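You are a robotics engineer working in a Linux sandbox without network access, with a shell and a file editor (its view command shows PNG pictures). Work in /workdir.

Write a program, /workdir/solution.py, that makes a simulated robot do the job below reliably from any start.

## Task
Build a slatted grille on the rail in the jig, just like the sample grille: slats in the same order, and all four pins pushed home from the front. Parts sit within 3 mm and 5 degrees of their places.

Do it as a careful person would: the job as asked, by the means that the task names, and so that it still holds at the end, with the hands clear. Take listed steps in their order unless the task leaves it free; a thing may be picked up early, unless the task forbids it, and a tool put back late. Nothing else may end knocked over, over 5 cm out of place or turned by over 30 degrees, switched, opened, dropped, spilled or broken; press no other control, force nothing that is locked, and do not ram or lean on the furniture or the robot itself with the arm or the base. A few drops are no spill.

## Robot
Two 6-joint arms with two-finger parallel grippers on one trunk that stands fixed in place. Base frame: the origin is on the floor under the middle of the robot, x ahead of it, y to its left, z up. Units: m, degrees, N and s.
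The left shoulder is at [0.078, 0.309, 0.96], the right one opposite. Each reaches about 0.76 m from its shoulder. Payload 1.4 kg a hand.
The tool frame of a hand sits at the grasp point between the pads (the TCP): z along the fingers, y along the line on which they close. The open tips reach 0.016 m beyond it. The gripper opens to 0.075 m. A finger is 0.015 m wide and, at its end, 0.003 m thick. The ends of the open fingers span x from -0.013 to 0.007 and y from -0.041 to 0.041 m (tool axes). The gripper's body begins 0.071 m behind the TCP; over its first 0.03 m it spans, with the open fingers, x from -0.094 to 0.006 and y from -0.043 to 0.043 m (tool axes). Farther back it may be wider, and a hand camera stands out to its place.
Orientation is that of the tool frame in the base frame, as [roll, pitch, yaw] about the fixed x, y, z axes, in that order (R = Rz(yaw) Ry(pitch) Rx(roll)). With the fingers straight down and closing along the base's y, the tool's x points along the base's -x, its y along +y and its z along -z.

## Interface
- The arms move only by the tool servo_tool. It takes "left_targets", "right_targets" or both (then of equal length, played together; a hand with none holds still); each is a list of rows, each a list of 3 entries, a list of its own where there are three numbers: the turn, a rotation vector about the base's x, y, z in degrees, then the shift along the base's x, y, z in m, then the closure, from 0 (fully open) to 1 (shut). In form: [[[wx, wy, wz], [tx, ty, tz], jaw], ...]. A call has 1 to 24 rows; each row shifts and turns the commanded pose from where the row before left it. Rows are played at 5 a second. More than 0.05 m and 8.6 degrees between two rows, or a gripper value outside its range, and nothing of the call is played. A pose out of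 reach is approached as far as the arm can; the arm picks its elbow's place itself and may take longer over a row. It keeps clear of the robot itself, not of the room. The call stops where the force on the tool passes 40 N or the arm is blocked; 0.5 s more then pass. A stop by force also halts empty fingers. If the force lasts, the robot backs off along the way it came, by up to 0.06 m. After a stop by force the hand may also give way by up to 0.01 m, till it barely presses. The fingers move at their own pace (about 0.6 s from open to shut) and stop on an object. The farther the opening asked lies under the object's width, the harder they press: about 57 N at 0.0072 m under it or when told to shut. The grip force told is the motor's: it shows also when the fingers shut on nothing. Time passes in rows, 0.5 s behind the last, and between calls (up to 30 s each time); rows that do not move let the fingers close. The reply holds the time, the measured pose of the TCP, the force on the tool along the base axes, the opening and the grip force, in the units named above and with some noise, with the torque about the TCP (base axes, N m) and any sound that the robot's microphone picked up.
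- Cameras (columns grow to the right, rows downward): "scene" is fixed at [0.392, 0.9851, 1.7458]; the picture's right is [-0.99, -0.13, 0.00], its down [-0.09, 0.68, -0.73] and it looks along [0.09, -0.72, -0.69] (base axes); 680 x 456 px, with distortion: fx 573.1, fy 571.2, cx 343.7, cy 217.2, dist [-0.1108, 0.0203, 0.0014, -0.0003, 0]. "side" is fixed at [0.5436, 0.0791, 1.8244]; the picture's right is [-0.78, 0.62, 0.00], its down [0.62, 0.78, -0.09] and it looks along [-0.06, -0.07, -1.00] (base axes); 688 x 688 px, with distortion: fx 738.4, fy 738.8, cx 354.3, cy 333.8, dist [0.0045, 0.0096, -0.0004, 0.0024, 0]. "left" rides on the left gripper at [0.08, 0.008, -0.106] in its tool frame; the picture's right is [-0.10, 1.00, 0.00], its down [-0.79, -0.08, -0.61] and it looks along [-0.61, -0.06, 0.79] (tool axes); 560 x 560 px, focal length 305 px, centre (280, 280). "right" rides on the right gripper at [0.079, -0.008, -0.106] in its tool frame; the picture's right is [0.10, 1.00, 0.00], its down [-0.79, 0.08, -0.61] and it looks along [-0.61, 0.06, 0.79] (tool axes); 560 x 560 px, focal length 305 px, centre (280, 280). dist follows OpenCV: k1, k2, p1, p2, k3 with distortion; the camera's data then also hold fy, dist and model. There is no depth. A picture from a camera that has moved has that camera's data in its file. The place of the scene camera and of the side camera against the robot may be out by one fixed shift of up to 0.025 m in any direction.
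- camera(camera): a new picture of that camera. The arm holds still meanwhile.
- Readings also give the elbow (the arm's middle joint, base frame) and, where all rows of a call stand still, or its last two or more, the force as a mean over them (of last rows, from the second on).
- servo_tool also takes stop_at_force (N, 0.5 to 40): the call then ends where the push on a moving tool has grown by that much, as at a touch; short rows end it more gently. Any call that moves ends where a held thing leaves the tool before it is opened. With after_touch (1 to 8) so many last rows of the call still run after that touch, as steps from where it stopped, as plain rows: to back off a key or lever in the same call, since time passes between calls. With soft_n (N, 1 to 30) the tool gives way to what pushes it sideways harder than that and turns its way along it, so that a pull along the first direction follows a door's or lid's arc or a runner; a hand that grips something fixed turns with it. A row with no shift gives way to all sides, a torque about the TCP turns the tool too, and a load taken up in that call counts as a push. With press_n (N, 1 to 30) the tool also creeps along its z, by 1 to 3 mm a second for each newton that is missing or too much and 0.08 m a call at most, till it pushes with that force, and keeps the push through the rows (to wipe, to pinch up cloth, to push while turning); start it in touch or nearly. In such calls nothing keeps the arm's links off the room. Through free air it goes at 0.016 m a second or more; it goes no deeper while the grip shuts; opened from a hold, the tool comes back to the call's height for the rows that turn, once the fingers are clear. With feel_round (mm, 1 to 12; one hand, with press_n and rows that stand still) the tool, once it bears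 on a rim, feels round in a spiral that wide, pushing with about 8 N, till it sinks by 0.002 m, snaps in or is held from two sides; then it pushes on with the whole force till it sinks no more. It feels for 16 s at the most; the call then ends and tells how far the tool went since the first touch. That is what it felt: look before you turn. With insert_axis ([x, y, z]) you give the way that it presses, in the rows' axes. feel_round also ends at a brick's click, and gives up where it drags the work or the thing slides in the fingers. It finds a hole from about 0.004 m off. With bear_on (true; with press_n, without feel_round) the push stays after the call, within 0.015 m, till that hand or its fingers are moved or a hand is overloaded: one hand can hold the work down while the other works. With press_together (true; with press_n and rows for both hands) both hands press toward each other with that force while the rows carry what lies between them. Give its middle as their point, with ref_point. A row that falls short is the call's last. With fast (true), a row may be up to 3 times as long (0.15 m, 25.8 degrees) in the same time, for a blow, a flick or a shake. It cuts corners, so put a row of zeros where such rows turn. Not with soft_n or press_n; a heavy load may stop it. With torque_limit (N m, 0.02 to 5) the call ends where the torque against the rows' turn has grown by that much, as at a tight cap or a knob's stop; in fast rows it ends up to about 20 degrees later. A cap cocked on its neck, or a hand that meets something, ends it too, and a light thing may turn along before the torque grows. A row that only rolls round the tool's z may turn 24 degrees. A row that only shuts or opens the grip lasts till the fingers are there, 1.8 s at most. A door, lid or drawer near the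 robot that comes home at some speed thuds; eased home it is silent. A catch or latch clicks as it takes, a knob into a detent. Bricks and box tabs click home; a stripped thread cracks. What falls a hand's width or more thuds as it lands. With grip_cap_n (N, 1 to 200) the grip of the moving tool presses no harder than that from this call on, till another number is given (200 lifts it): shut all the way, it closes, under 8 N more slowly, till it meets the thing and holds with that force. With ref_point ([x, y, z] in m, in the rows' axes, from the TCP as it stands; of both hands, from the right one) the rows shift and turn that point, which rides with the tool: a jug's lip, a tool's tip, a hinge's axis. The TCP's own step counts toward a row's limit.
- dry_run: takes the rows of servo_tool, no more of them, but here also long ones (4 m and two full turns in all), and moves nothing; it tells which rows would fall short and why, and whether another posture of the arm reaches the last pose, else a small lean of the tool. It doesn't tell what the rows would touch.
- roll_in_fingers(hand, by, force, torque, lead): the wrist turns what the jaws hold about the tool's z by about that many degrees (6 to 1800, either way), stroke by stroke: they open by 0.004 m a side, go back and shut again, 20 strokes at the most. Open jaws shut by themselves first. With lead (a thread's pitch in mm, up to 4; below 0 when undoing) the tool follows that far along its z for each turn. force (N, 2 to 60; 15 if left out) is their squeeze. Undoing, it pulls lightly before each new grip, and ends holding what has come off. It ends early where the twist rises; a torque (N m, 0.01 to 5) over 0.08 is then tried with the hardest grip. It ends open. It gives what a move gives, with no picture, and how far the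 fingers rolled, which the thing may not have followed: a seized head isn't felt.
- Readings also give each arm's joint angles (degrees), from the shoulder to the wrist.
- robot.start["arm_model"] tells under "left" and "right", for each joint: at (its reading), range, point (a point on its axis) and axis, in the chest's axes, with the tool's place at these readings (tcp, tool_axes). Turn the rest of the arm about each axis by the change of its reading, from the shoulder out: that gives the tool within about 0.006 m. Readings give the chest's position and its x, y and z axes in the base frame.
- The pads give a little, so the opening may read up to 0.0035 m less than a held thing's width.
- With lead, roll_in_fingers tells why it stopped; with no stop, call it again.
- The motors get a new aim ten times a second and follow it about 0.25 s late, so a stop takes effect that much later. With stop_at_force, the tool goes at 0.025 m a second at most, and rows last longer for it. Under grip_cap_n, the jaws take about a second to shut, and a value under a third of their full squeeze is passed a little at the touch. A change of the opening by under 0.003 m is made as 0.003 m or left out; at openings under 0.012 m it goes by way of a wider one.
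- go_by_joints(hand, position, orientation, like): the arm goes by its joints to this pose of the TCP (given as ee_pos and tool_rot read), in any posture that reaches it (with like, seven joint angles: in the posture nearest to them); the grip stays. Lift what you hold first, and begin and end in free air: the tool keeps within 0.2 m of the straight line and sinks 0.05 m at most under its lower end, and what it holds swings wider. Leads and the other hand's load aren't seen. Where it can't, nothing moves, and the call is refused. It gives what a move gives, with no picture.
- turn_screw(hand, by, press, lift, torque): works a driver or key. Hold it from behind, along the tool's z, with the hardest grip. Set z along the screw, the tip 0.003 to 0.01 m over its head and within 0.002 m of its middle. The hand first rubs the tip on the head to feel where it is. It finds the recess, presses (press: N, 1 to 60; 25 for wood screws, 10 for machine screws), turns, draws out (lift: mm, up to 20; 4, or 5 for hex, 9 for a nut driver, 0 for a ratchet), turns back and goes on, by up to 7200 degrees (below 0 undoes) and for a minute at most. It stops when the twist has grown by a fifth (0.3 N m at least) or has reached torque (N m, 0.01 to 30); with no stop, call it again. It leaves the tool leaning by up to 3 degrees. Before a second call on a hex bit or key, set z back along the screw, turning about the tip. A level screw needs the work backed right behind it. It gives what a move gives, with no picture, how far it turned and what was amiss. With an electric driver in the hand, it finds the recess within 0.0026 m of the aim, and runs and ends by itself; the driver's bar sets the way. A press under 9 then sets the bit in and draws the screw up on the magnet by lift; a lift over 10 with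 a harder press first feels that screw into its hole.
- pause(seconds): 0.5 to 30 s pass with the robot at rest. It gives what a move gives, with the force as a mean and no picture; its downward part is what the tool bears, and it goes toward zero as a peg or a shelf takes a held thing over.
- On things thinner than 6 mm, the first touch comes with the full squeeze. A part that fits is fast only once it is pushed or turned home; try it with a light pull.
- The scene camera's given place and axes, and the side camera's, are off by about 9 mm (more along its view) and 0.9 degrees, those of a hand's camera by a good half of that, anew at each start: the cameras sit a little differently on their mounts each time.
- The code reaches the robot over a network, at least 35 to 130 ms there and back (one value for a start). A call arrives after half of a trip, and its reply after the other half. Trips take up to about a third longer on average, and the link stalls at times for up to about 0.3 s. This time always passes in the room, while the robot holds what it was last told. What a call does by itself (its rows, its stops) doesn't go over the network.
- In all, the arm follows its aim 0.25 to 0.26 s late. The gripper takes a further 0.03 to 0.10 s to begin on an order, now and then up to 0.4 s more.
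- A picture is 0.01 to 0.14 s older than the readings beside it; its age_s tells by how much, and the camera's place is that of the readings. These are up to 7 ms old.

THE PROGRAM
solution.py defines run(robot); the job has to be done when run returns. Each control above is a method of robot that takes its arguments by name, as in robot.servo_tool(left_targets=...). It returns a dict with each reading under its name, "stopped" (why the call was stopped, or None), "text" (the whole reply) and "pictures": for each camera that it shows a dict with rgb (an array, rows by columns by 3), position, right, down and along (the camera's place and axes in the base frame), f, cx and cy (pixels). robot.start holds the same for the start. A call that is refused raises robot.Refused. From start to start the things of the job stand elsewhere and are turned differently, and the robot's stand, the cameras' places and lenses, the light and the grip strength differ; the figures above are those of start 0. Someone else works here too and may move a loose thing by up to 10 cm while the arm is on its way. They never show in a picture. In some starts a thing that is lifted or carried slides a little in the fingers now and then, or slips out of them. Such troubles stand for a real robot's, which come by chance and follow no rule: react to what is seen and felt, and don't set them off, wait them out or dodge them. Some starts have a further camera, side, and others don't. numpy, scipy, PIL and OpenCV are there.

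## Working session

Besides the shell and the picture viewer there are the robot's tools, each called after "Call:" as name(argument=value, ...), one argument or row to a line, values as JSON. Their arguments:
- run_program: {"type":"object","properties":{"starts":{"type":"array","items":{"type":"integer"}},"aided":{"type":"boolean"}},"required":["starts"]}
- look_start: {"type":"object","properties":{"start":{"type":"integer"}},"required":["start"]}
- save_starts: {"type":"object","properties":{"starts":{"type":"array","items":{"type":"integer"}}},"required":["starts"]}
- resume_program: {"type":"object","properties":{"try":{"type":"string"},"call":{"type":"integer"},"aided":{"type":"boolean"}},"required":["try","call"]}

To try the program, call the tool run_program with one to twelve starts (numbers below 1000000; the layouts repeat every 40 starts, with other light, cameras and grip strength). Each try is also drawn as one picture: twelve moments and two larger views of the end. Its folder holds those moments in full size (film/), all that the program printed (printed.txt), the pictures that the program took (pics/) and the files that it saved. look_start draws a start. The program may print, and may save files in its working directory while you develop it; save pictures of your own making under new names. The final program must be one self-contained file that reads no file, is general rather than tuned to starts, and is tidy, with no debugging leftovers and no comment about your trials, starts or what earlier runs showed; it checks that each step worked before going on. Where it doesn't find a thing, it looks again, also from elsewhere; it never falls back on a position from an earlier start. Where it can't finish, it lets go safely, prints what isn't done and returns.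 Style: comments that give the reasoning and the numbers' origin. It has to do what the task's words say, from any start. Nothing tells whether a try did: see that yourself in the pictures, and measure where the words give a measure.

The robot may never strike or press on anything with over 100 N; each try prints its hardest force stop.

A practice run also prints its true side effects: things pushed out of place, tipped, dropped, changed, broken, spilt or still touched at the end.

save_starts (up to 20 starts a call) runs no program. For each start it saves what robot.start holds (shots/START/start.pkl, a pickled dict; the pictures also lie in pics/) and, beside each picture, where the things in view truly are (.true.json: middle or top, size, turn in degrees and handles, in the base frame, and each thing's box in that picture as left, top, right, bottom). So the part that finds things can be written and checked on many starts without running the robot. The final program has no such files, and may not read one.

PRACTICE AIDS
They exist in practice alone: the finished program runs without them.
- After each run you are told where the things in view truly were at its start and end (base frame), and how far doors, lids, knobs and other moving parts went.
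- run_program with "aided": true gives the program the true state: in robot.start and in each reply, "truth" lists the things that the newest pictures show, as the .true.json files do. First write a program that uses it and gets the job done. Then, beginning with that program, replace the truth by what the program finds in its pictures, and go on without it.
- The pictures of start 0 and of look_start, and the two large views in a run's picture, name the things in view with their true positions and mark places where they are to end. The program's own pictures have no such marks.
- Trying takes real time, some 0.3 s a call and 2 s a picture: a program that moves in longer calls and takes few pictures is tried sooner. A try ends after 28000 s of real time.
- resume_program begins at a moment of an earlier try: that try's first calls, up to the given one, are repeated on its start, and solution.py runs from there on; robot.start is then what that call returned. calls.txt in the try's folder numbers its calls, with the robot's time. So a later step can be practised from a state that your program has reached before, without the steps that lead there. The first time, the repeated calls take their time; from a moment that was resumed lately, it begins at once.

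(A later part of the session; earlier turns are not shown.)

```bash
cd /workdir; ls; wc -l src/*.py dev/*.py exp/*.py; tail -60 runs/015_start17/out.txt; ls runs/015_start17
```

```text
build.py
dev
exp
pics
py
runs
shots
solution.py
src
start0
    16 src/00_head.py
    96 src/10_geom.py
    97 src/20_shape.py
   111 src/25_parts.py
   231 src/30_arm.py
   206 src/40_vision.py
   224 src/50_belief.py
   159 src/55_find.py
    97 src/60_space.py
   264 src/70_cell.py
   172 src/75_survey.py
   285 src/80_grasp.py
   103 src/85_build.py
    26 dev/ba0.py
    54 dev/ba1.py
    59 dev/ba2.py
    59 dev/ba3.py
    25 dev/cal0.py
    39 dev/cal1.py
    32 dev/cal2.py
     6 dev/cls.py
     8 dev/ctl.py
    63 dev/dbg.py
    41 dev/dims.py
    49 dev/dry.py
     7 dev/ed.py
    55 dev/fit1.py
    10 dev/g1.py
    27 dev/g2.py
    48 dev/kin.py
    18 dev/kinerr.py
    28 dev/kinfit.py
    10 dev/lay.py
    35 dev/lib.py
    17 dev/mont.py
     7 dev/ov.py
    10 dev/rect.py
     7 dev/rp1.py
    14 dev/rp2.py
    18 dev/summ.py
    20 dev/t1.py
    79 exp/base.py
    21 exp/e2.py
    21 exp/e3.py
     6 exp/s1.py
    28 exp/t2.py
    26 exp/t3.py
     4 exp/t4.py
  3038 total
[34]   opt stile [0.79 0.82 0.75 0.44] [ 0.407 -0.002  0.749]
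[34]   opt stile [0.72 0.77 0.67 0.63] [0.295 0.042 0.749]
[34]   opt stile [0.95 0.97 0.94 0.63] [0.296 0.042 0.749]
[34]   opt stile [0.71 0.74 0.67 0.48] [ 0.405 -0.002  0.753]
[34]   opt stile [0.69 0.72 0.66 0.45] [ 0.404 -0.003  0.753]
[34] part stile 0.96 [ 0.408 -0.002  0.749]
[34] part stile 0.95 [0.296 0.042 0.749]
[34] view left cost 2.3
[35]  mv l 5 t=78 err [0.2 0.4 0.9] [-0.2  0.2  0.4] F [2.5, -5.0, 0.5] w 6.7 0.0  ["left joints allow a turn about the tool's z of: [170.0, -70.0]"]
[36]  pic l cam [-1.3 -1.5 -1.3  0.3 -0.2  0.1] F:0.99 F:0.97 ji:0.96 sagr:0.81 ra:0.92 ra:0.91 pibl:0.89 st:0.98 st:1.00 besl:0.93 besl:0.99 besl:0.96 besl:0.98 besl:0.99 whsl:0.97 whsl:0.95 whsl:0.95 whsl:0.98 wasl:0.65 wasl:0.99 pi:1.00 pi:0.92 pi:0.94 pi:0.95
[36] view right cost 1.8
[37]  mv r 13 t=82 err [ 0.9 -0.4  1.3] [ 0.7  0.2 -0.6] F [0.6, 3.3, -0.1] w 5.6 0.1  ["right joints allow a turn about the tool's z of: [40.0, -20.0]"]
[38]  pic r cam [-0.3 -0.6 -0.6 -0.  -0.1  0. ] F:0.99 F:0.99 ji:0.96 sagr:1.00 ra:0.87 ra:0.85 st:0.95 st:0.99 besl:1.00 besl:1.00 besl:0.97 besl:0.99 whsl:0.99 whsl:1.00 whsl:0.97 whsl:0.89 wasl:0.98 wasl:0.99
[38] view right cost 2.8
[39]  mv r 17 t=88 err [-0.1 -1.2 -0.8] [-0.2 -0.4  0.1] F [-1.0, -0.5, -2.0] w 5.6 0.1  ["right joints allow a turn about the tool's z of: [100.0, -140.0]"]
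[40]  pic r cam [ 0.9  0.5 -0.3 -0.1  0.1 -0.1] F:1.00 F:0.92 ji:0.95 ra:0.95 st:0.99 whsl:1.00 whsl:1.00 whsl:1.00 whsl:1.00 wasl:0.67 wasl:0.97
[40] view right cost 2.3
[41]  mv r 9 t=91 err [-1.2  1.3 -2.2] [0.1 0.4 0. ] F [-0.2, 2.1, 0.7] w 5.6 0.0  ["right joints allow a turn about the tool's z of: [180.0, -70.0]"]
[42]  pic r cam [ 0.3 -0.1 -0.6  0.1  0.1 -0.1] F:0.92 F:0.99 ji:0.97 sagr:0.92 ra:0.86 pibl:0.49 st:0.93 whsl:1.00 whsl:0.91 whsl:1.00 whsl:0.76 wasl:1.00 wasl:0.92
[42] view left cost 2.8
[43]  mv l 15 t=95 err [-0.8  1.   0.9] [-0.4  0.1  0.5] F [0.7, 0.1, 0.4] w 6.7 0.0  ["left joints allow a turn about the tool's z of: [60.0, -180.0]"]
[44]  pic l cam [ 0.2 -2.5 -1.   0.  -0.1 -0.2] F:0.99 F:0.98 ji:0.97 sagr:1.00 ra:0.90 pibl:0.86 st:0.95 st:0.98 besl:0.95 besl:0.96 besl:1.00 besl:0.97
[44] view right cost 4.5
[45]  mv r 18 t=100 err [-1.1  0.5  4.1] [-0.3 -0.4  0.1] F [-4.4, -2.2, -1.4] w 5.6 0.0  ["right joints allow a turn about the tool's z of: [160.0, -80.0]"]
[46]  pic r cam [ 1.7  1.7 -0.7  0.   0.  -0.1] F:0.88 F:0.98 ji:0.96 sagr:0.96 ra:0.85 pibl:0.71 besl:0.99 pi:0.90 pi:0.97 pi:0.98 pi:0.96
[46]   opt top rail [ 0.95  0.97  0.94 -0.23] [ 0.701 -0.121  0.756]
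[46]   opt top rail [ 0.59  0.61  0.56 -0.23] [ 0.7   -0.121  0.756]
[46] part top rail 0.95 [ 0.701 -0.121  0.756]
[46] CHECKPOINT survey
[46] PICK stile right 1.6 [ -6.1   0.    0.  -69.3  69.3 -69.3] [ 44. -28.  47.  69.   1. -46.]
[47]  mv r 1 t=103 err [-1.8  1.4 -1.2] [-0.3 -0.   0.1] F [-14.4, -5.7, -5.1] w 42.5 0.1  ["right joints allow a turn about the tool's z of: [160.0, -80.0]"]
[48]  mv l 17 t=107 err [2.3 0.6 0.4] [ 0.2 -0.2 -0.2] F [2.1, -1.2, 3.7] w 6.7 0.1  ["left joints allow a turn about the tool's z of: [130.0, -130.0]"]
[49]  mv r 10 t=110 err [-1.4  0.6  3.2] [ 0.7  0.2 -0.1] F [-0.9, -1.2, 2.6] w 42.5 0.0  ["right joints allow a turn about the tool's z of: [170.0, -70.0]"]
[50]  pic r cam [ 1.3 -0.2  0.2  0.   0.1  0. ] F:0.94 F:0.98 ji:0.88 sagr:0.87 pibl:0.84 st:1.00 st:0.95
[51]  mv r 13 t=114 err [ 0.1 -0.1 -1.2] [-0.   0.  -0.1] F [1.6, 1.1, -0.6] w 42.5 0.1  ["right joints allow a turn about the tool's z of: [170.0, -70.0]"]
[51]   settle [ 0.5 -0.3 -1.2]
[52]  mv r 1 t=115 err [-0.  -0.2 -1. ] [-0.   0.  -0.1] F [0.5, 0.9, 0.0] w 25.5 56.4  ["right joints allow a turn about the tool's z of: [170.0, -70.0]"]
[53]  mv r 7 t=117 err [-1.  -2.3 -7. ] [-0.4  0.5 -0.1] F [-0.9, 1.0, -2.9] w 25.5 55.8  ["right joints allow a turn about the tool's z of: [170.0, -70.0]"]
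[54]  pic r cam [ 0.5  0.   0.6  0.1  0.  -0. ] F:0.73 F:0.96 ji:0.92 sagr:0.92 st:1.00 st:0.95
[55]  mv r 20 t=123 err [ 0.  -1.1 -1.3] [-0.6  0.2  0.5] F [-2.8, -6.9, 1.9] w 25.5 55.6  ["right joints allow a turn about the tool's z of: [110.0, -110.0]"]
[56]  pic r cam [-0.1 -0.1  0.6 -0.   0.   0. ] F:0.99 F:1.00 ji:0.86 sagr:0.99 st:1.00
[57]  mv r 3 t=124 err [-0.6 -1.7 -1.6] [-0.6  0.2  0.2] F [-3.3, -4.5, 1.7] w 25.5 55.9  ["right joints allow a turn about the tool's z of: [110.0, -120.0]"]
[57] Traceback (most recent call last):
  File "solution.py", line 2112, in run
    try: main(robot)
         ~~~~^^^^^^^
  File "solution.py", line 2128, in run
    c.set_stile(p,side); checkpoint(c,'stile'); log([t for t in robot.truth if 'stile' in t['name']])
    ~~~~~~~~~~~^^^^^^^^
  File "solution.py", line 2038, in set_stile
    self.watch([(-4, y - side * 7, RAIL_TOP + z) for z in (0, 8, 16)], (-0.4, -side, 0.5))
    ~~~~~~~~~~^^^^^^^^^^^^^^^^^^^^^^^^^^^^^^^^^^^^^^^^^^^^^^^^^^^^^^^^^^^^^^^^^^^^^^^^^^^^
  File "solution.py", line 2018, in watch
    return self.view(at(self.jig.place(), np.multiply(spots, MM)), distance, toward, 35)
           ~~~~~~~~~^^^^^^^^^^^^^^^^^^^^^^^^^^^^^^^^^^^^^^^^^^^^^^^^^^^^^^^^^^^^^^^^^^^^
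  File "solution.py", line 1498, in view
    raise Trouble("no place to look from")
<run_path>.Trouble: no place to look from

[57] real 96 cpu 26
calls.txt
cp46.pkl
film
film.png
o0000.jpg
o0004.jpg
o0006.jpg
o0008.jpg
o0012.jpg
o0016.jpg
o0018.jpg
o0020.jpg
o0022.jpg
o0024.jpg
o0026.jpg
o0028.jpg
o0030.jpg
o0032.jpg
o0034.jpg
o0036.jpg
o0038.jpg
o0040.jpg
o0042.jpg
o0044.jpg
o0046.jpg
o0050.jpg
o0054.jpg
o0056.jpg
out.txt
pics
printed.txt
rec.pkl
solution.py
```

```bash
cd /workdir; cat src/00_head.py src/10_geom.py src/20_shape.py src/25_parts.py
```

```text
"""Builds the slatted grille on the rail in the jig."""
import copy
import functools
import itertools
import math

import cv2
import numpy as np
from scipy.linalg import block_diag
from scipy.spatial import ConvexHull
from scipy.spatial.transform import Rotation

MM = 0.001
DEG = np.pi / 180
X, Y, Z = np.eye(3)
BENCH = 0.74  # height of the bench top; the arms' calibration takes up a centimetre or two


# ----------------------------------------------------------------------------
# Poses: 4 x 4 matrices. A twist is (shift, rotation vector) in the pose's own axes.
# ----------------------------------------------------------------------------

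def norm(v):
    return float(np.sqrt(np.dot(v, v)))


def unit(v):
    v = np.asarray(v, float)
    return v / np.maximum(np.linalg.norm(v, axis=-1, keepdims=True), 1e-12)


def skew(v):
    return np.array([[0, -v[2], v[1]], [v[2], 0, -v[0]], [-v[1], v[0], 0]])


def rot(vector):
    return cv2.Rodrigues(np.array(vector, float))[0]


def rotvec(matrix):
    sine = np.array([matrix[2, 1] - matrix[1, 2], matrix[0, 2] - matrix[2, 0],
                     matrix[1, 0] - matrix[0, 1]]) / 2
    if np.trace(matrix) > 2.999:  # OpenCV rounds very small turns to zero
        return sine
    return cv2.Rodrigues(np.ascontiguousarray(matrix))[0].ravel()


def pose(position=(0, 0, 0), rotation=None):
    T = np.eye(4)
    T[:3, 3] = position
    if rotation is not None:
        T[:3, :3] = rotation
    return T


def poses(positions, vectors):
    """Many poses at once, from positions and rotation vectors."""
    positions, vectors = np.broadcast_arrays(positions, vectors)
    T = np.tile(np.eye(4), (len(positions), 1, 1))
    T[:, :3, 3], T[:, :3, :3] = positions, Rotation.from_rotvec(np.array(vectors)).as_matrix()
    return T


def spin(axis, degrees):
    return pose(rotation=rot(axis * degrees * DEG))


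def from_axes(position, axes):
    """A pose from three axes that were rounded for printing."""
    return pose(position, Rotation.from_matrix(np.transpose(axes)).as_matrix())


def inv(T):
    return pose(-T[:3, 3] @ T[:3, :3], T[:3, :3].T)


def at(T, points):
    """Points given in the frame T, in the frame that T is given in."""
    return np.asarray(points, float) @ T[:3, :3].T + T[:3, 3]


def nudged(T, twist):
    return T @ pose(twist[:3], rot(twist[3:]))


def twist_between(A, B):
    D = inv(A) @ B
    return np.r_[D[:3, 3], rotvec(D[:3, :3])]


def between(A, B, shares):
    """Poses on the straight way from A to B."""
    steps = np.outer(shares, twist_between(A, B))
    return A @ poses(steps[:, :3], steps[:, 3:])


def adjoint(T):
    """Takes a twist in the axes of T to the frame that T is given in."""
    A = np.zeros((6, 6))
    A[:3, :3] = A[3:, 3:] = T[:3, :3]
    A[:3, 3:] = skew(T[:3, 3]) @ T[:3, :3]
    return A


def shifted(T, shift):
    return pose(shift) @ T


def turned(T, vector, about=None):
    """T turned by a rotation vector (outer axes) about a point, by default its own origin."""
    about = T[:3, 3] if about is None else np.asarray(about, float)
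    return pose(about, rot(vector)) @ pose(-about) @ T


# ----------------------------------------------------------------------------
# Shapes: convex solids, which hide and collide, and the edges that a camera sees
# ----------------------------------------------------------------------------

ANY, BEECH, PINE, WHITE, WALNUT, BLUE, HOLE, ROBOT = range(8)


class Solid:
    """A convex solid: its corners, its face planes, and probes along its edges."""

    SPACING = 4 * MM  # less than the thinnest part, so that nothing slips between two probes

    def __init__(self, corners, material):
        self.corners, self.material = corners, material
        self.planes = np.unique(ConvexHull(corners).equations.round(7), axis=0)
        on = np.abs(corners @ self.planes[:, :3].T + self.planes[:, 3]) < 1e-6
        self.probes = np.vstack([
            np.linspace(corners[i], corners[j], int(norm(corners[i] - corners[j]) / self.SPACING) + 2)
            for i, j in itertools.combinations(range(len(corners)), 2) if (on[i] & on[j]).sum() > 1])

    def distance(self, points, T):
        """The least distance (erring low, negative inside) of points in the frame T."""
        planes = self.planes @ T
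        return (planes[:, :3] @ points.T + planes[:, 3:]).max(0).min()


class Shape:
    """Built in millimetres, kept in metres."""

    STEP = 1.5 * MM  # edge samples: about 3 px apart at a hand camera's working distance

    def __init__(self):
        self.solids, self.screws = [], []
        self.lines = []  # (start, end, two face normals, rounding, material, inner material)

    def hull(self, corners, material):
        self.solids.append(Solid(np.array(list(corners), float) * MM, material))
        return self

    def line(self, a, b, n1, n2, material, rounding=0.0, inner=-1):
        self.lines.append(np.r_[np.multiply(a, MM), np.multiply(b, MM), n1, n2, rounding * MM,
                                material, inner])

    def prism(self, outline, z, material, rounding):
        """An anticlockwise outline in x and y, drawn out along z."""
        low, high = (np.c_[outline, np.full(len(outline), h)] for h in z)
        side = unit(np.cross(np.roll(low, -1, 0) - low, Z))
        for i in range(len(low)):
            j = (i + 1) % len(low)
            self.line(low[i], low[j], side[i], -Z, material, rounding)
            self.line(high[i], high[j], side[i], Z, material, rounding)
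            self.line(low[i], high[i], side[i], side[i - 1], material, rounding * (len(low) == 4))
        return self.hull(np.r_[low, high], material)

    def box(self, x, y, z, material, rounding=0.0):
        (x0, x1), (y0, y1), z = (sorted(v) if np.ndim(v) else (-v, v) for v in (x, y, z))
        return self.prism([(x0, y0), (x1, y0), (x1, y1), (x0, y1)], z, material, rounding)

    def bulk(self, x, y, z, material):
        """A box whose edges are not looked for."""
        return self.hull(itertools.product(*(v if np.ndim(v) else (-v, v) for v in (x, y, z))), material)

    def rod(self, radius, z, material, rounding=0.0):
        return self.prism(ring(radius, 16), z, material, rounding)

    def patch(self, centre, u, v, outline, material, inner):
        """A hole or screw head in the face whose normal is u x v."""
        points = np.asarray(centre, float) + np.asarray(outline) @ np.array([u, v])
        face = np.cross(u, v)
        for a, b in zip(points, np.roll(points, -1, 0)):
            self.line(a, b, face, unit(np.cross(face, b - a)), material, 0, inner)
        return self

    def done(self):
        self.lines = np.array(self.lines).reshape(-1, 15)
        length = np.linalg.norm(self.lines[:, 3:6] - self.lines[:, :3], axis=1)
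        count = np.maximum(1, (length / self.STEP).astype(int))
        self.line_of = np.repeat(np.arange(len(count)), count)
        self.rank = np.arange(count.sum()) - np.repeat(np.cumsum(count) - count, count)
        self.part = (self.rank + 0.5) / count[self.line_of]
        self.rank -= count[self.line_of] // 2
        ends = self.lines[self.line_of]
        self.points = ends[:, :3] + self.part[:, None] * (ends[:, 3:6] - ends[:, :3])
        self.corners = np.vstack([solid.corners for solid in self.solids])
        return self


def ring(radius, sides):
    """A polygon whose sides' middles lie on the circle."""
    angle = np.arange(sides) * 2 * np.pi / sides
    return radius / np.cos(np.pi / sides) * np.c_[np.cos(angle), np.sin(angle)]


def oblong(u, v):
    return np.array([(-u, -v), (u, -v), (u, v), (-u, v)])


# ----------------------------------------------------------------------------
# The things of the job. Sizes (mm) were measured by fitting these shapes to pictures.
# Fixtures have their origin on the bench, x away from the robot. Slats, stiles and
# the rail have theirs in the middle: x through the grille, y along them.
# ----------------------------------------------------------------------------

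RAIL_TOP = 80     # top of the bottom rail over the bench, in the jig and in the sample
SHOULDER = 89.5   # half a stile's length without its tenons
TENON = 22        # a tenon's length
JOINT_Y = 89      # mortises and pin holes, from a rail's middle
HOLE_DEPTH = 11   # pin holes, from a rail's mortised face
STILE_Y = 87      # a stile's middle, from the grille's
SLAT_WIDTH = {BEECH: 20, WHITE: 13, WALNUT: 13}
SLAT_COUNT = {BEECH: 5, WHITE: 4, WALNUT: 2}
SLOTS = range(-95, 96, 38)            # a rack's slots along its x, their floor 8 mm up
SOCKETS = (-67.5, -22.5, 22.5, 67.5)  # the pin block's holes along its y


def add_rail(shape, back, face):
    """A rail between the heights of its plain back and its mortised face."""
    out = np.sign(face - back)
    shape.box(9, 100, (back, face), BEECH, 0.1)
    for end in (JOINT_Y, -JOINT_Y):
        shape.patch((0, end, face), X, out * Y, oblong(4.15, 7.1), BEECH, HOLE)
        for side in (1, -1):
            shape.patch((9 * side, end, face - out * HOLE_DEPTH), side * Y, Z, ring(2.9, 10), BEECH, HOLE)
    return shape


def add_screws(shape, places):
    for place in places:
        shape.patch(place, X, Y, ring(3.5, 8), PINE, BLUE).screws.append(np.multiply(place, MM))
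    return shape


def jig_shape():
    shape = add_rail(Shape(), 40, RAIL_TOP).box(40, 125, (0, 40), PINE, 0.8)
    for side in (1, -1):
        shape.box(14, (side * 100.5, side * 122), (40, 140), PINE, 0.8)
        shape.box((side * 9.5, side * 30), 70, (40, 68), PINE, 0.8)
    return add_screws(shape, itertools.product((28, -28), (112, -112), [40])).done()


def rack_shape(veiled):
    """Until the parts are surveyed, a veil over each seat hides what a part there would hide."""
    shape = Shape().box(112, 60, (0, 8), PINE, 0.8)
    walls = [-112] + [slot + half for slot in SLOTS for half in (-3.5, 3.5)] + [112]
    for ridge in zip(walls[::2], walls[1::2]):
        shape.box(ridge, 60, (8, 12), PINE, 0.8)
    for slot in SLOTS if veiled else ():
        shape.bulk((slot - 2, slot + 2), 81, (12, 26), ROBOT)
    return add_screws(shape, [(-106, 54, 12), (106, -54, 12)]).done()


def block_shape():
    return add_screws(Shape().box(18, 90, (0, 16), PINE, 0.8), [(-12, 84, 16), (12, -84, 16)]).done()


def sample_shape():
    low, high = RAIL_TOP, RAIL_TOP + 2 * SHOULDER
    shape = Shape().box(39.5, 110, (0, 39.5), PINE, 0.8).bulk(3, 80, (low, high), ANY)
    shape.box(9, 100, (40, low), BEECH).box(9, 100, (high, high + 32), BEECH)
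    return shape.box(9, (74, 100), (low, high), BEECH).box(9, (-74, -100), (low, high), BEECH).done()


def stile_shape():
    """The groove is on the side of +z."""
    shape = Shape().box(9, SHOULDER, (-13, 5), BEECH, 0.1)
    for end in (1, -1):
        shape.box((end * 3.9, end * 9), SHOULDER, (5, 13), BEECH, 0.1)
        shape.box(3.85, (end * SHOULDER, end * (SHOULDER + TENON)), (-9, 5), PINE, 0.8)
        for side in (1, -1):
            shape.patch((3.85 * side, end * (SHOULDER + HOLE_DEPTH), STILE_Y - JOINT_Y), side * Y, Z,
                        ring(3.3, 10), PINE, HOLE)
    return shape.done()


def pin_shape():
    """The origin is under the head, and the shaft points along -z."""
    return Shape().rod(6.5, (0, 9), WALNUT, 1.5).rod(3, (-17, 0), WALNUT).done()


class Kind:
    """A sort of thing: its shape, the turns that leave it the same, the ways it can lie, and
    a rough shape by which to spot it."""

    def __init__(self, name, shape, same, rests, rough=None):
        self.name, self.shape, self.same = name, shape, np.array(same)
        self.rests = [shifted(T, -Z * at(T, shape.corners)[:, 2].min()) for T in rests]
        self.rough = rough.done() if rough else shape
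        self.half = self.rough.corners.max(0)


UPRIGHT, FLAT, UPSIDE_DOWN = spin(Y, 0), spin(Y, 90), spin(Y, 180)
END_FOR_END = [UPRIGHT, spin(Z, 180)]
JIG = Kind("jig", jig_shape(), END_FOR_END, [UPRIGHT],
           Shape().box(9, 100, (64, RAIL_TOP), BEECH).box(40, 125, (0, 40), PINE))
RACK = Kind("rack", rack_shape(veiled=True), END_FOR_END, [UPRIGHT], Shape().box(112, 60, (0, 12), PINE))
BARE_RACK = rack_shape(veiled=False)
BLOCK = Kind("pin block", block_shape(), END_FOR_END, [UPRIGHT])
SAMPLE = Kind("sample grille", sample_shape(), END_FOR_END, [UPRIGHT],
              Shape().box(39.5, 110, (0, 40), PINE).box(9, 100, (40, 291), BEECH))
STILE = Kind("stile", stile_shape(), END_FOR_END, [FLAT, UPRIGHT], Shape().box(9, SHOULDER, 13, BEECH))
RAIL = Kind("top rail", add_rail(Shape(), 16, -16).done(), END_FOR_END, [UPRIGHT, FLAT])
# A fallen pin leans on its head's rim and its tip: 3.5 mm down over 17 mm is 11 degrees.
PIN = Kind("pin", pin_shape(), [spin(Z, a) for a in range(0, 360, 15)], [spin(Y, 79), UPSIDE_DOWN])
SLATS = {material: Kind(name + " slat", Shape().box(3, 81, SLAT_WIDTH[material] / 2, material, 0.85).done(),
                        END_FOR_END + [spin(X, 180), UPSIDE_DOWN], [FLAT, UPRIGHT])
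         for material, name in ((BEECH, "beech"), (WHITE, "white"), (WALNUT, "walnut"))}
```

```bash
cd /workdir; cat src/30_arm.py src/40_vision.py
```

```text
# ----------------------------------------------------------------------------
# The arms: their shapes, their kinematics, and how they differ from their readings
# ----------------------------------------------------------------------------

TIP = np.array([(6.5, 0, 14.1), (-5.5, 0, 14.1)]) * MM  # the corners of a fingertip


def finger_shape(side):
    """A finger in the tool frame of the shut hand: a wedge with its flat back to the camera.
    The outline of that back, (y, z) below, was measured in the pictures of both hands."""
    outline = [(1.4, 14.1), (6.1, -14.3), (21.4, -50.8), (23.1, -62)]
    far = [-5.5, -31.5, -82, -97]
    shape = Shape()
    for (y0, z0), (y1, z1), x0, x1 in zip(outline, outline[1:], far, far[1:]):
        shape.hull([(x, side * w, z) for y, z, back in ((y0, z0, x0), (y1, z1, x1))
                    for x in (6.5, back) for w in (0, y)], ROBOT)
        if z1 > -60:
            shape.line((6.5, side * y0, z0), (6.5, side * y1, z1), X, side * Y, ROBOT)
    return shape.bulk((7, -96), (-side * 38, side * 24), (-62, -76), ROBOT).done()


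def palm_shape():
    """The gripper's plate and motors, and the camera on its rod, in the tool frame."""
    shape = Shape().bulk((7, -96), 48, (-69, -98), ROBOT)
    return shape.hull([(x - 44, y, z) for x, y in ring(33, 8) for z in (-98, -200)], ROBOT).done()


FINGERS = {side: finger_shape(side) for side in (1, -1)}
PALM = palm_shape()
LENS = Shape().bulk((64, 106), 26, (-94, -138), ROBOT).bulk((-20, 70), 14, (-106, -126), ROBOT).done()
WRIST = Shape().bulk((-35, 40), 44, 38, ROBOT).bulk((10, 108), 35, (25, 85), ROBOT).done()
LIMB = Shape().hull([(x, y, z) for y, z in ring(46, 8) for x in (-45, 285)], ROBOT).done()
FULL_OPENING = 75 * MM


def chain(root, lengths, q):
    """The six link frames. Each link runs along its x; all angles zero is stretched out ahead.
    The joints turn about z (shoulder), three times y, z (wrist) and x (roll)."""
    frames, T = [], root
    for axis, length, angle in zip("zyyyzx", (0, *lengths, 0), q):
        c, s = math.cos(angle), math.sin(angle)
        if axis == "y":
            step = [[c, 0, s, length], [0, 1, 0, 0], [-s, 0, c, 0], [0, 0, 0, 1]]
        elif axis == "z":
            step = [[c, -s, 0, length], [s, c, 0, 0], [0, 0, 1, 0], [0, 0, 0, 1]]
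        else:
            step = [[1, 0, 0, length], [0, c, -s, 0], [0, s, c, 0], [0, 0, 0, 1]]
        T = T @ np.array(step)
        frames.append(T)
    return frames


def unchain(root, lengths, last):
    """The angles that put the last link at the given pose(s). Within the joints' ranges there
    is one answer; out of reach, the elbow comes out straight."""
    T = inv(root) @ last
    x, y, z = np.moveaxis(T[..., :3, 3], -1, 0)
    swing = np.arctan2(y, x)
    c, s = np.cos(swing)[..., None], np.sin(swing)[..., None]
    ahead, aside = c * T[..., 0, :3] + s * T[..., 1, :3], c * T[..., 1, :3] - s * T[..., 0, :3]
    pitch = np.arctan2(-T[..., 2, 0], ahead[..., 0])
    offset, upper, fore, wrist = lengths
    out, down = np.hypot(x, y) - offset - wrist * np.cos(pitch), -z - wrist * np.sin(pitch)
    elbow = np.arccos(np.clip((out ** 2 + down ** 2 - upper ** 2 - fore ** 2) / (2 * upper * fore), -1, 1))
    lift = np.arctan2(down, out) - np.arctan2(fore * np.sin(elbow), upper + fore * np.cos(elbow))
    return np.stack([swing, lift, elbow, pitch - lift - elbow, np.arcsin(np.clip(aside[..., 0], -1, 1)),
                     np.arctan2(-aside[..., 2], aside[..., 1])], -1)


class Arm:
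    """Joint angles q are always those of the readings; poses are the true ones unless they are
    called read. The difference is a table of errors, which the pictures keep improving."""

    OFFSET, SAG, FLOP, WANDER, PLAY, ROOT, MOUNT, JITTER = range(8)
    # What to expect of each row before the first picture, from calibrations of these arms.
    SPREAD = np.array([
        np.array([.5, .8, .8, 2.5, 2.5, 2.5]) * DEG,      # each joint's zero
        np.array([0, .015, .015, .1, .25, .3]) * DEG,     # its give per N m of gravity
        np.array([0, 0, 0, .05, .06, .06]) * DEG,         # its backlash, as gravity takes that up
        np.array([.03, .03, .03, .05, .05, .05]) * DEG,   # what is left, changing with the posture
        np.array([.13, .02, .02, .05, .05, .06]) * DEG,   # loose backlash, changing with any move
        np.r_[[6 * MM] * 3, [0.4 * DEG] * 3],             # where the arm is bolted on
        np.r_[4 * MM, 4 * MM, 7 * MM, [0.45 * DEG] * 3],  # the camera on its mount
        np.array([.25, .25, .25, 0, 0, .3]) * MM])        # each picture's own shift; last, the opening
    USUAL = np.zeros_like(SPREAD)
    USUAL[[SAG, FLOP, ROOT]] = np.array([[0, .042, .03, .38, .55, .2], [0, 0, 0, .13, .1, .08],
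                                         [0, 0, 0, 0, -0.9, 0]]) * DEG
    SURPRISE = np.array([.4, .4, .4, .8, .8, .8]) * DEG  # what is left at the worst
    EASY = np.array([0, -50, 80, 20, 0, 0]) * DEG       # the middle of the working postures
    LEVERS = np.array([0.6, 0.6, 0.45, 0.25, 0.2, 0.13])  # most that the hand moves per radian, m

    def __init__(self, name, start, belief):
        self.name, self.side = name, 1 if name == "left" else -1
        model = start["arm_model"][name]
        used = np.any(model["axis"], axis=1)
        axes, points = np.array(model["axis"])[used], np.add(model["point"], start["chest position"])[used]
        tool = from_axes(np.add(model["tcp"], start["chest position"]), model["tool_axes"])
        wrist = points[4] + axes[4] * np.dot(points[5] - points[4], axes[4])
        self.root = pose([*points[0, :2], points[1, 2]])
        self.lengths = np.linalg.norm(np.diff([self.root[:3, 3], *points[1:4], wrist], axis=0), axis=1)
        self.flange = spin(Y, 90) @ pose(-at(inv(tool), wrist))
        self.q = self.angles(tool)
        signs = np.sign(np.sum(self.axes(chain(self.root, self.lengths, self.q)) * axes, 1))
        travel = (np.array(model["range"]) - np.array(model["at"])[:, None])[used] * DEG
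        self.low, self.high = np.sort(self.q[:, None] + signs[:, None] * travel).T
        self.low[2] = 0  # the elbow is never bent backward
        self.parked = np.array([self.side * 15, -115, 95, 75, 0, 0]) * DEG  # drawn back, high and aside
        self.command = self.read_pose(start)
        self.mount = inv(self.command) @ camera_pose(start["pictures"][name])
        self.width = self.opening = start[name + "_gripper_width"]
        self.held, self.sighted = None, False
        self.state = self.USUAL.copy()
        self.belief = belief
        self.index = belief.add(self, self.SPREAD.ravel()).reshape(self.SPREAD.shape)

    def read_pose(self, reply):
        turn = Rotation.from_euler("xyz", reply[self.name + "_tool_rot"], degrees=True)
        return pose(reply[self.name + "_ee_pos"], turn.as_matrix())

    def angles(self, read):
        return unchain(self.root, self.lengths, read @ inv(self.flange))

    def as_read(self, q):
        return chain(self.root, self.lengths, q)[-1] @ self.flange

    @staticmethod
    def axes(frames):
        return np.array([T[:3, column] for T, column in zip(frames, (2, 1, 1, 1, 2, 0))])

    def factors(self, q):
        """What each row of joint errors is multiplied by. The gravity torques are those of
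        links of 1.2 and 1 kg and a wrist and hand of 1.5 kg; only their proportions matter."""
        _, lift, elbow, bend, yaw, roll = np.moveaxis(q, -1, 0)
        pitch = lift + elbow + bend
        factors = np.ones(q.shape[:-1] + (5, 6))
        torque = factors[..., self.SAG, :]
        torque[..., 5] = 0.06 * (np.cos(pitch) * np.sin(roll) - np.sin(pitch) * np.sin(yaw) * np.cos(roll))
        torque[..., 4] = -0.5 * np.sin(pitch) * np.sin(yaw)
        torque[..., 3] = np.cos(pitch) * (1.07 + 0.5 * np.cos(yaw)) + 0.23 * np.sin(pitch)
        torque[..., 2] = torque[..., 3] + 5.1 * np.cos(lift + elbow)
        torque[..., 1] = torque[..., 2] + 8.2 * np.cos(lift)
        factors[..., self.FLOP, :] = np.tanh(torque / 0.1)
        return factors

    def error(self, q):
        return np.sum(self.factors(q) * self.state[:5], -2)

    def build(self):
        return nudged(self.root, self.state[self.ROOT]), self.lengths

    def frames(self, q):
        return chain(*self.build(), q + self.error(q))

    def place(self, q=None):
        """The tool's true pose."""
        return self.frames(self.q if q is None else q)[-1] @ self.flange

    def aim(self):
        """The true pose that the tool was last sent to."""
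        return self.place(self.angles(self.command))

    def solve(self, tool):
        """The angles for true pose(s) of the tool; see room() for whether they can be reached."""
        q = true = unchain(*self.build(), tool @ inv(self.flange))
        for _ in range(3):
            q = true - self.error(q)
        return q

    def room(self, q):
        """The least angle left to a joint's end, by the readings or in truth."""
        true = q + self.error(q)
        return np.minimum(np.minimum(q, true) - self.low, self.high - np.maximum(q, true)).min(-1)

    def lens(self):
        """The camera's true pose in the tool frame."""
        return nudged(self.mount, self.state[self.MOUNT]) @ pose(self.state[self.JITTER, :3])

    def derivative(self, size):
        """The tool's twist by each unknown of the belief."""
        frames = self.frames(self.q)
        back = inv(frames[-1] @ self.flange)
        frames = [back @ T for T in frames]
        axes = self.axes(frames)
        joints = np.c_[np.cross([T[:3, 3] for T in frames], axes), axes].T
        own = np.zeros((6,) + self.state.shape)
        own[:, :5] = joints[:, None] * self.factors(self.q)
        own[:, self.ROOT] = adjoint(back @ self.build()[0])
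        full = np.zeros((6, size))
        full[:, self.index] = own
        return full

    corrected = staticmethod(np.add)

    def take(self, reply):
        self.moved_to(self.read_pose(reply))
        self.width, self.force = reply[self.name + "_gripper_width"], np.array(reply[self.name + "_wrist_force"])

    def moved_to(self, read):
        """Takes a new reading. What the error table doesn't model fades with the way gone."""
        q = self.angles(read)
        way = np.abs(q - self.q).max() / DEG
        for row, keep in ((self.WANDER, np.exp(-way / 40)), (self.PLAY, np.exp(-way)), (self.JITTER, 0)):
            self.state[row] *= keep
            self.belief.loosen(self.index[row], np.diag((1 - keep ** 2) * self.SPREAD[row] ** 2), keep)
        self.q = q

    def shapes(self, q, width):
        """From the fingers back to the upper arm."""
        frames = self.frames(q)
        return hand_shapes(frames[-1] @ self.flange, width) \
            + [(WRIST, frames[3]), (LIMB, frames[2]), (LIMB, frames[1])]

    def clearance(self, space, q, enough, width=None):
        """The arm's least gap to a space and to its own upper arm. Without a width for the
        fingers, the hand is taken as it is, with what it holds."""
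        *shapes, (_, upper) = self.shapes(q, self.width if width is None else width)
        tool = shapes[2][1]
        if width is None and self.held:
            shapes.append((self.held.shape, tool @ self.held.state))
        return space.clearance(shapes, min(enough, LIMB.solids[0].distance(LENS.corners, inv(upper) @ tool)))


def hand_shapes(tool, width):
    return [(FINGERS[side], tool @ pose(Y * side * width / 2)) for side in (1, -1)] \
        + [(PALM, tool), (LENS, tool)]


def camera_pose(data):
    return from_axes(data["position"], [data["right"], data["down"], data["along"]])


# ----------------------------------------------------------------------------
# Pictures: where a shape's edges should be, and where the picture has them
# ----------------------------------------------------------------------------

def ramp(value, zero, one):
    return np.clip((value - zero) / (one - zero), 0, 1)


class Pinhole:
    f, centre = 1.0, np.zeros(2)

    def project(self, points):
        return points[..., :2] / np.maximum(points[..., 2:], 1e-4) * self.f + self.centre

    def rays(self, pixels):
        return np.c_[(pixels - self.centre) / self.f, np.ones(len(pixels))]


class Picture(Pinhole):
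    """A hand camera's picture, with how well each pixel suits each material."""

    def __init__(self, data):
        self.f = data["f"]
        self.centre = np.array([data["cx"], data["cy"]]) - 0.5  # pixel centres at whole numbers
        raw = np.asarray(data["rgb"], np.float32)
        self.size = np.array(raw.shape[1::-1])
        self.rgb = cv2.GaussianBlur(raw, (0, 0), 0.6)
        self.soft = cv2.GaussianBlur(raw, (0, 0), 1.0)
        self.suits = self.classify(self.soft)

    @staticmethod
    def classify(rgb):
        """Ratios of the channels hardly change with the light. In the plane of log(R/G) and
        log(G/B), beech and walnut lie at about 35 degrees and the fixtures' pine at 65."""
        light = rgb.max(-1)
        some = rgb[::6, ::6].reshape(-1, 3) + 4
        tint = some / some[:, 1:2]
        greys = tint[np.argsort(np.ptp(tint, axis=1))[:len(tint) // 2]]  # hand, bench and floor
        rgb = rgb / np.median(greys, 0)
        r, g, b = np.moveaxis(np.log(rgb + 4), -1, 0)
        hue = np.degrees(np.arctan2(g - b, r - g))
        chroma = np.hypot(g - b, r - g)
        # Bright faces go pale, and at last white.
        wood = np.max([ramp(chroma, 0.18, 0.33), ramp(rgb[..., 0] - rgb[..., 2], 22, 42),
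                       ramp(light, 225, 250) * ramp(r - b, 0.02, 0.1)], 0)
        red = wood * ramp(hue, 0, 15) * ramp(hue, 56, 46)
        around = cv2.medianBlur(light.astype(np.uint8), 51) + 1.0
        suits = np.ones((8,) + hue.shape, np.float32)
        suits[BEECH] = np.maximum(red, wood * ramp(light, 245, 254)) * ramp(light, 25, 60)
        suits[PINE] = wood * ramp(hue, 44, 54) * ramp(hue, 105, 90)
        suits[WHITE] = ramp(chroma, 0.3, 0.17) * ramp(rgb[..., 0] - rgb[..., 2], 42, 22) \
            * (ramp(light, 45, 90) + ramp(light / around, 1.05, 1.35)) / 2
        suits[WALNUT] = ramp(r - b, 0.08, 0.3) * ramp(hue, 60, 48) * ramp(light, 240, 170)
        suits[BLUE] = ramp(b - r, 0.0, 0.25)
        suits[ROBOT] = ramp(chroma, 0.45, 0.25)
        return suits

    def holds(self, pixels, margin=0):
        return np.all((pixels >= margin) & (pixels <= self.size - 1 - margin), axis=-1)

    def suit(self, material, pixels):
        u, v = np.moveaxis(np.clip(np.rint(pixels), 0, self.size - 1).astype(int), -1, 0)
        return self.suits[material, v, u]


def cast(picture, scene, pixels):
    """Depth, material, face normal and number of the nearest shape behind each pixel.
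    The scene is a list of (shape, pose in the camera's frame)."""
    rays = picture.rays(pixels)
    depth = np.full(len(rays), np.inf)
    material, owner = np.zeros(len(rays), int), np.full(len(rays), -1)
    normal = np.zeros((len(rays), 3))
    u, v = pixels.T

    def within(points, among):
        if points[:, 2].max() < 0.01:
            return among[:0]
        if points[:, 2].min() < 0.01:
            return among
        seen = picture.project(points)
        (u0, v0), (u1, v1) = seen.min(0), seen.max(0)
        return among[(u[among] >= u0) & (u[among] <= u1) & (v[among] >= v0) & (v[among] <= v1)]

    for number, (shape, T) in enumerate(scene):
        near = within(at(T, shape.corners), np.arange(len(rays)))
        for solid in shape.solids if len(near) else ():
            i = within(at(T, solid.corners), near)
            if not len(i):
                continue
            faces = solid.planes[:, :3] @ T[:3, :3].T
            slope = rays[i] @ faces.T
            reach = (faces @ T[:3, 3] - solid.planes[:, 3]) / np.where(slope == 0, 1e-12, slope)
            enter = np.where(slope < 0, reach, -np.inf)
            face, first = enter.argmax(1), enter.max(1)
            hit = (first < np.where(slope >= 0, reach, np.inf).min(1)) & (first > 0) & (first < depth[i])
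            i = i[hit]
            depth[i], normal[i] = first[hit], faces[face[hit]]
            material[i], owner[i] = solid.material, number
    return depth, material, normal, owner


class Edges:
    """Samples along those edges of a scene that the camera should see."""

    SPACING = 4.0  # px between samples, about the width of the strip that each one averages
    PEAKS = 4      # colour steps kept for each sample

    def __init__(self, picture, scene, wanted):
        self.picture = picture
        parts = [self.sample(number, *scene[number]) for number in wanted]
        (self.owner, self.index, self.line, self.local, place, self.pixel, self.across, lines,
         inward) = map(np.concatenate, zip(*parts))
        own, inner = lines[:, 13].astype(int), lines[:, 14].astype(int)
        offsets = (0, -1.5, 1.5, -4, 4)
        depth, stuff, normal, _ = (a.reshape((5, -1) + a.shape[1:]) for a in cast(
            picture, scene, np.vstack([self.pixel + k * self.across for k in offsets])))
        open_view = depth[0] > place[:, 2] - 2 * MM
        beside_robot = ((stuff == ROBOT) & (depth < place[:, 2])).any(0) & (own != ROBOT)
        self.sides = stuff[1:3].T.copy()
        patch = inner >= 0
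        self.sides[patch] = np.where(inward[:, None], np.c_[own, inner], np.c_[inner, own])[patch]
        self.crease = self.sides[:, 0] == self.sides[:, 1]
        flush = self.crease & (np.sum(normal[1] * normal[2], 1) > 0.8)
        self.keep(open_view & ~flush & ~beside_robot & (self.sides == own[:, None]).any(1))

    def keep(self, mask):
        for name, value in vars(self).items():
            if isinstance(value, np.ndarray):
                setattr(self, name, value[mask])

    def sample(self, number, shape, T):
        picture, eye = self.picture, inv(T)[:3, 3]
        place = at(T, shape.points)
        i = np.flatnonzero((place[:, 2] > 0.03) & picture.holds(picture.project(place), 3))
        lines = shape.lines[shape.line_of[i]]
        way = unit(lines[:, 3:6] - lines[:, :3])
        along = picture.project(place[i] + way @ T[:3, :3].T * shape.STEP) - picture.project(place[i])
        stride = np.clip(np.rint(self.SPACING / (np.linalg.norm(along, axis=1) + 1e-6)), 1, 999)
        sight = unit(eye - shape.points[i])
        face1, face2 = np.sum(sight * lines[:, 6:9], 1), np.sum(sight * lines[:, 9:12], 1)
        facing = np.where(lines[:, 14] >= 0, face1 > 0.3, np.maximum(face1, face2) > 0)
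        use = facing & (shape.rank[i] % stride == 0)
        i, lines, way, along, sight, face1, face2 = (
            a[use] for a in (i, lines, way, along, sight, face1, face2))
        # A rounded edge shows a little inside the sharp corner: as an outline where the line
        # of sight grazes the rounding, as a crease at the rounding's middle.
        corner = lines[:, 6:9] + lines[:, 9:12]
        graze = unit(np.cross(sight, way))
        graze *= np.sign(np.sum(graze * corner, 1))[:, None]
        outline = (np.minimum(face1, face2) < 0)[:, None]
        local = shape.points[i] + lines[:, 12:13] * (np.where(outline, graze, unit(corner)) - corner)
        place = at(T, local)
        pixel = picture.project(place)
        across = unit(along[:, ::-1] * (1, -1))
        inward = np.sum((picture.project(at(T, local + MM * lines[:, 9:12])) - pixel) * across, 1) > 0
        return (np.full(len(i), number), i, number * 1000 + shape.line_of[i], local, place, pixel,
                across, lines, inward)

    def search(self, reach):
        """Finds the colour steps within reach (px) across each sample. Sets their distances
        from the sample and how much each looks like the edge that is looked for (0 to 1)."""
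        picture = self.picture
        reach = np.broadcast_to(reach, len(self.pixel))
        half = int(np.ceil(reach.max(initial=1))) + 3
        steps = np.arange(-half, half + 0.1, 0.5)
        spots = self.pixel[:, None] + steps[:, None] * self.across[:, None]
        if not len(spots):
            self.found = self.merit = np.zeros((0, self.PEAKS))
            return self
        along = (self.across[:, ::-1] * (1, -1))[:, None]
        strip = np.mean([cv2.remap(picture.rgb, (spots + k * along).astype(np.float32), None,
                                   cv2.INTER_LINEAR, borderMode=cv2.BORDER_REPLICATE)
                         for k in (-1.2, 0, 1.2)], 0)
        change = np.linalg.norm(np.roll(strip, -2, 1) - np.roll(strip, 2, 1), axis=2)
        before, after = np.roll(change, 1, 1), np.roll(change, -1, 1)
        contrast = change / (np.linalg.norm(strip, axis=2) + 40)
        suit = (0.2 + 0.8 * picture.suit(self.sides[:, :1], np.roll(spots, 4, 1))) \
            * (0.2 + 0.8 * picture.suit(self.sides[:, 1:], np.roll(spots, -4, 1)))
        peak = (change > before) & (change >= after) & (np.abs(steps) <= reach[:, None])
        merit = peak * picture.holds(spots, 2) * suit * np.sqrt(ramp(contrast, 0.035, 0.3))
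        best = np.argsort(-merit, 1)[:, :self.PEAKS]
        middle = steps + 0.25 * (after - before) / np.maximum(2 * change - before - after, 1e-6)
        self.found, self.merit = (np.take_along_axis(a, best, 1) for a in (middle, merit))
        return self

    def moved(self, scene):
        """How far each sample has moved across its edge with the scene's present poses (px),
        and the derivative of that by a twist of the camera."""
        place = np.empty_like(self.local)
        for number in np.unique(self.owner):
            mine = self.owner == number
            place[mine] = at(scene[number][1], self.local[mine])
        offset = np.sum((self.picture.project(place) - self.pixel) * self.across, 1)
        depth = np.maximum(place[:, 2:], 0.01)
        pull = np.c_[self.across, -np.sum(self.across * place[:, :2] / depth, 1)] * self.picture.f / depth
        return offset, -np.c_[pull, np.cross(place, pull)]

    def match(self, offset, spread):
        """Each sample's distance to its likeliest colour step, and the trust in that pairing."""
        gap = self.found - offset[:, None]
        odds = self.merit * np.exp(-0.5 * (gap / np.reshape(spread, (-1, 1))) ** 2)
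        best = odds.argmax(1)[:, None]
        gap, top = (np.take_along_axis(a, best, 1)[:, 0] for a in (gap, odds))
        return gap, top / (odds.sum(1) + 0.15)
```

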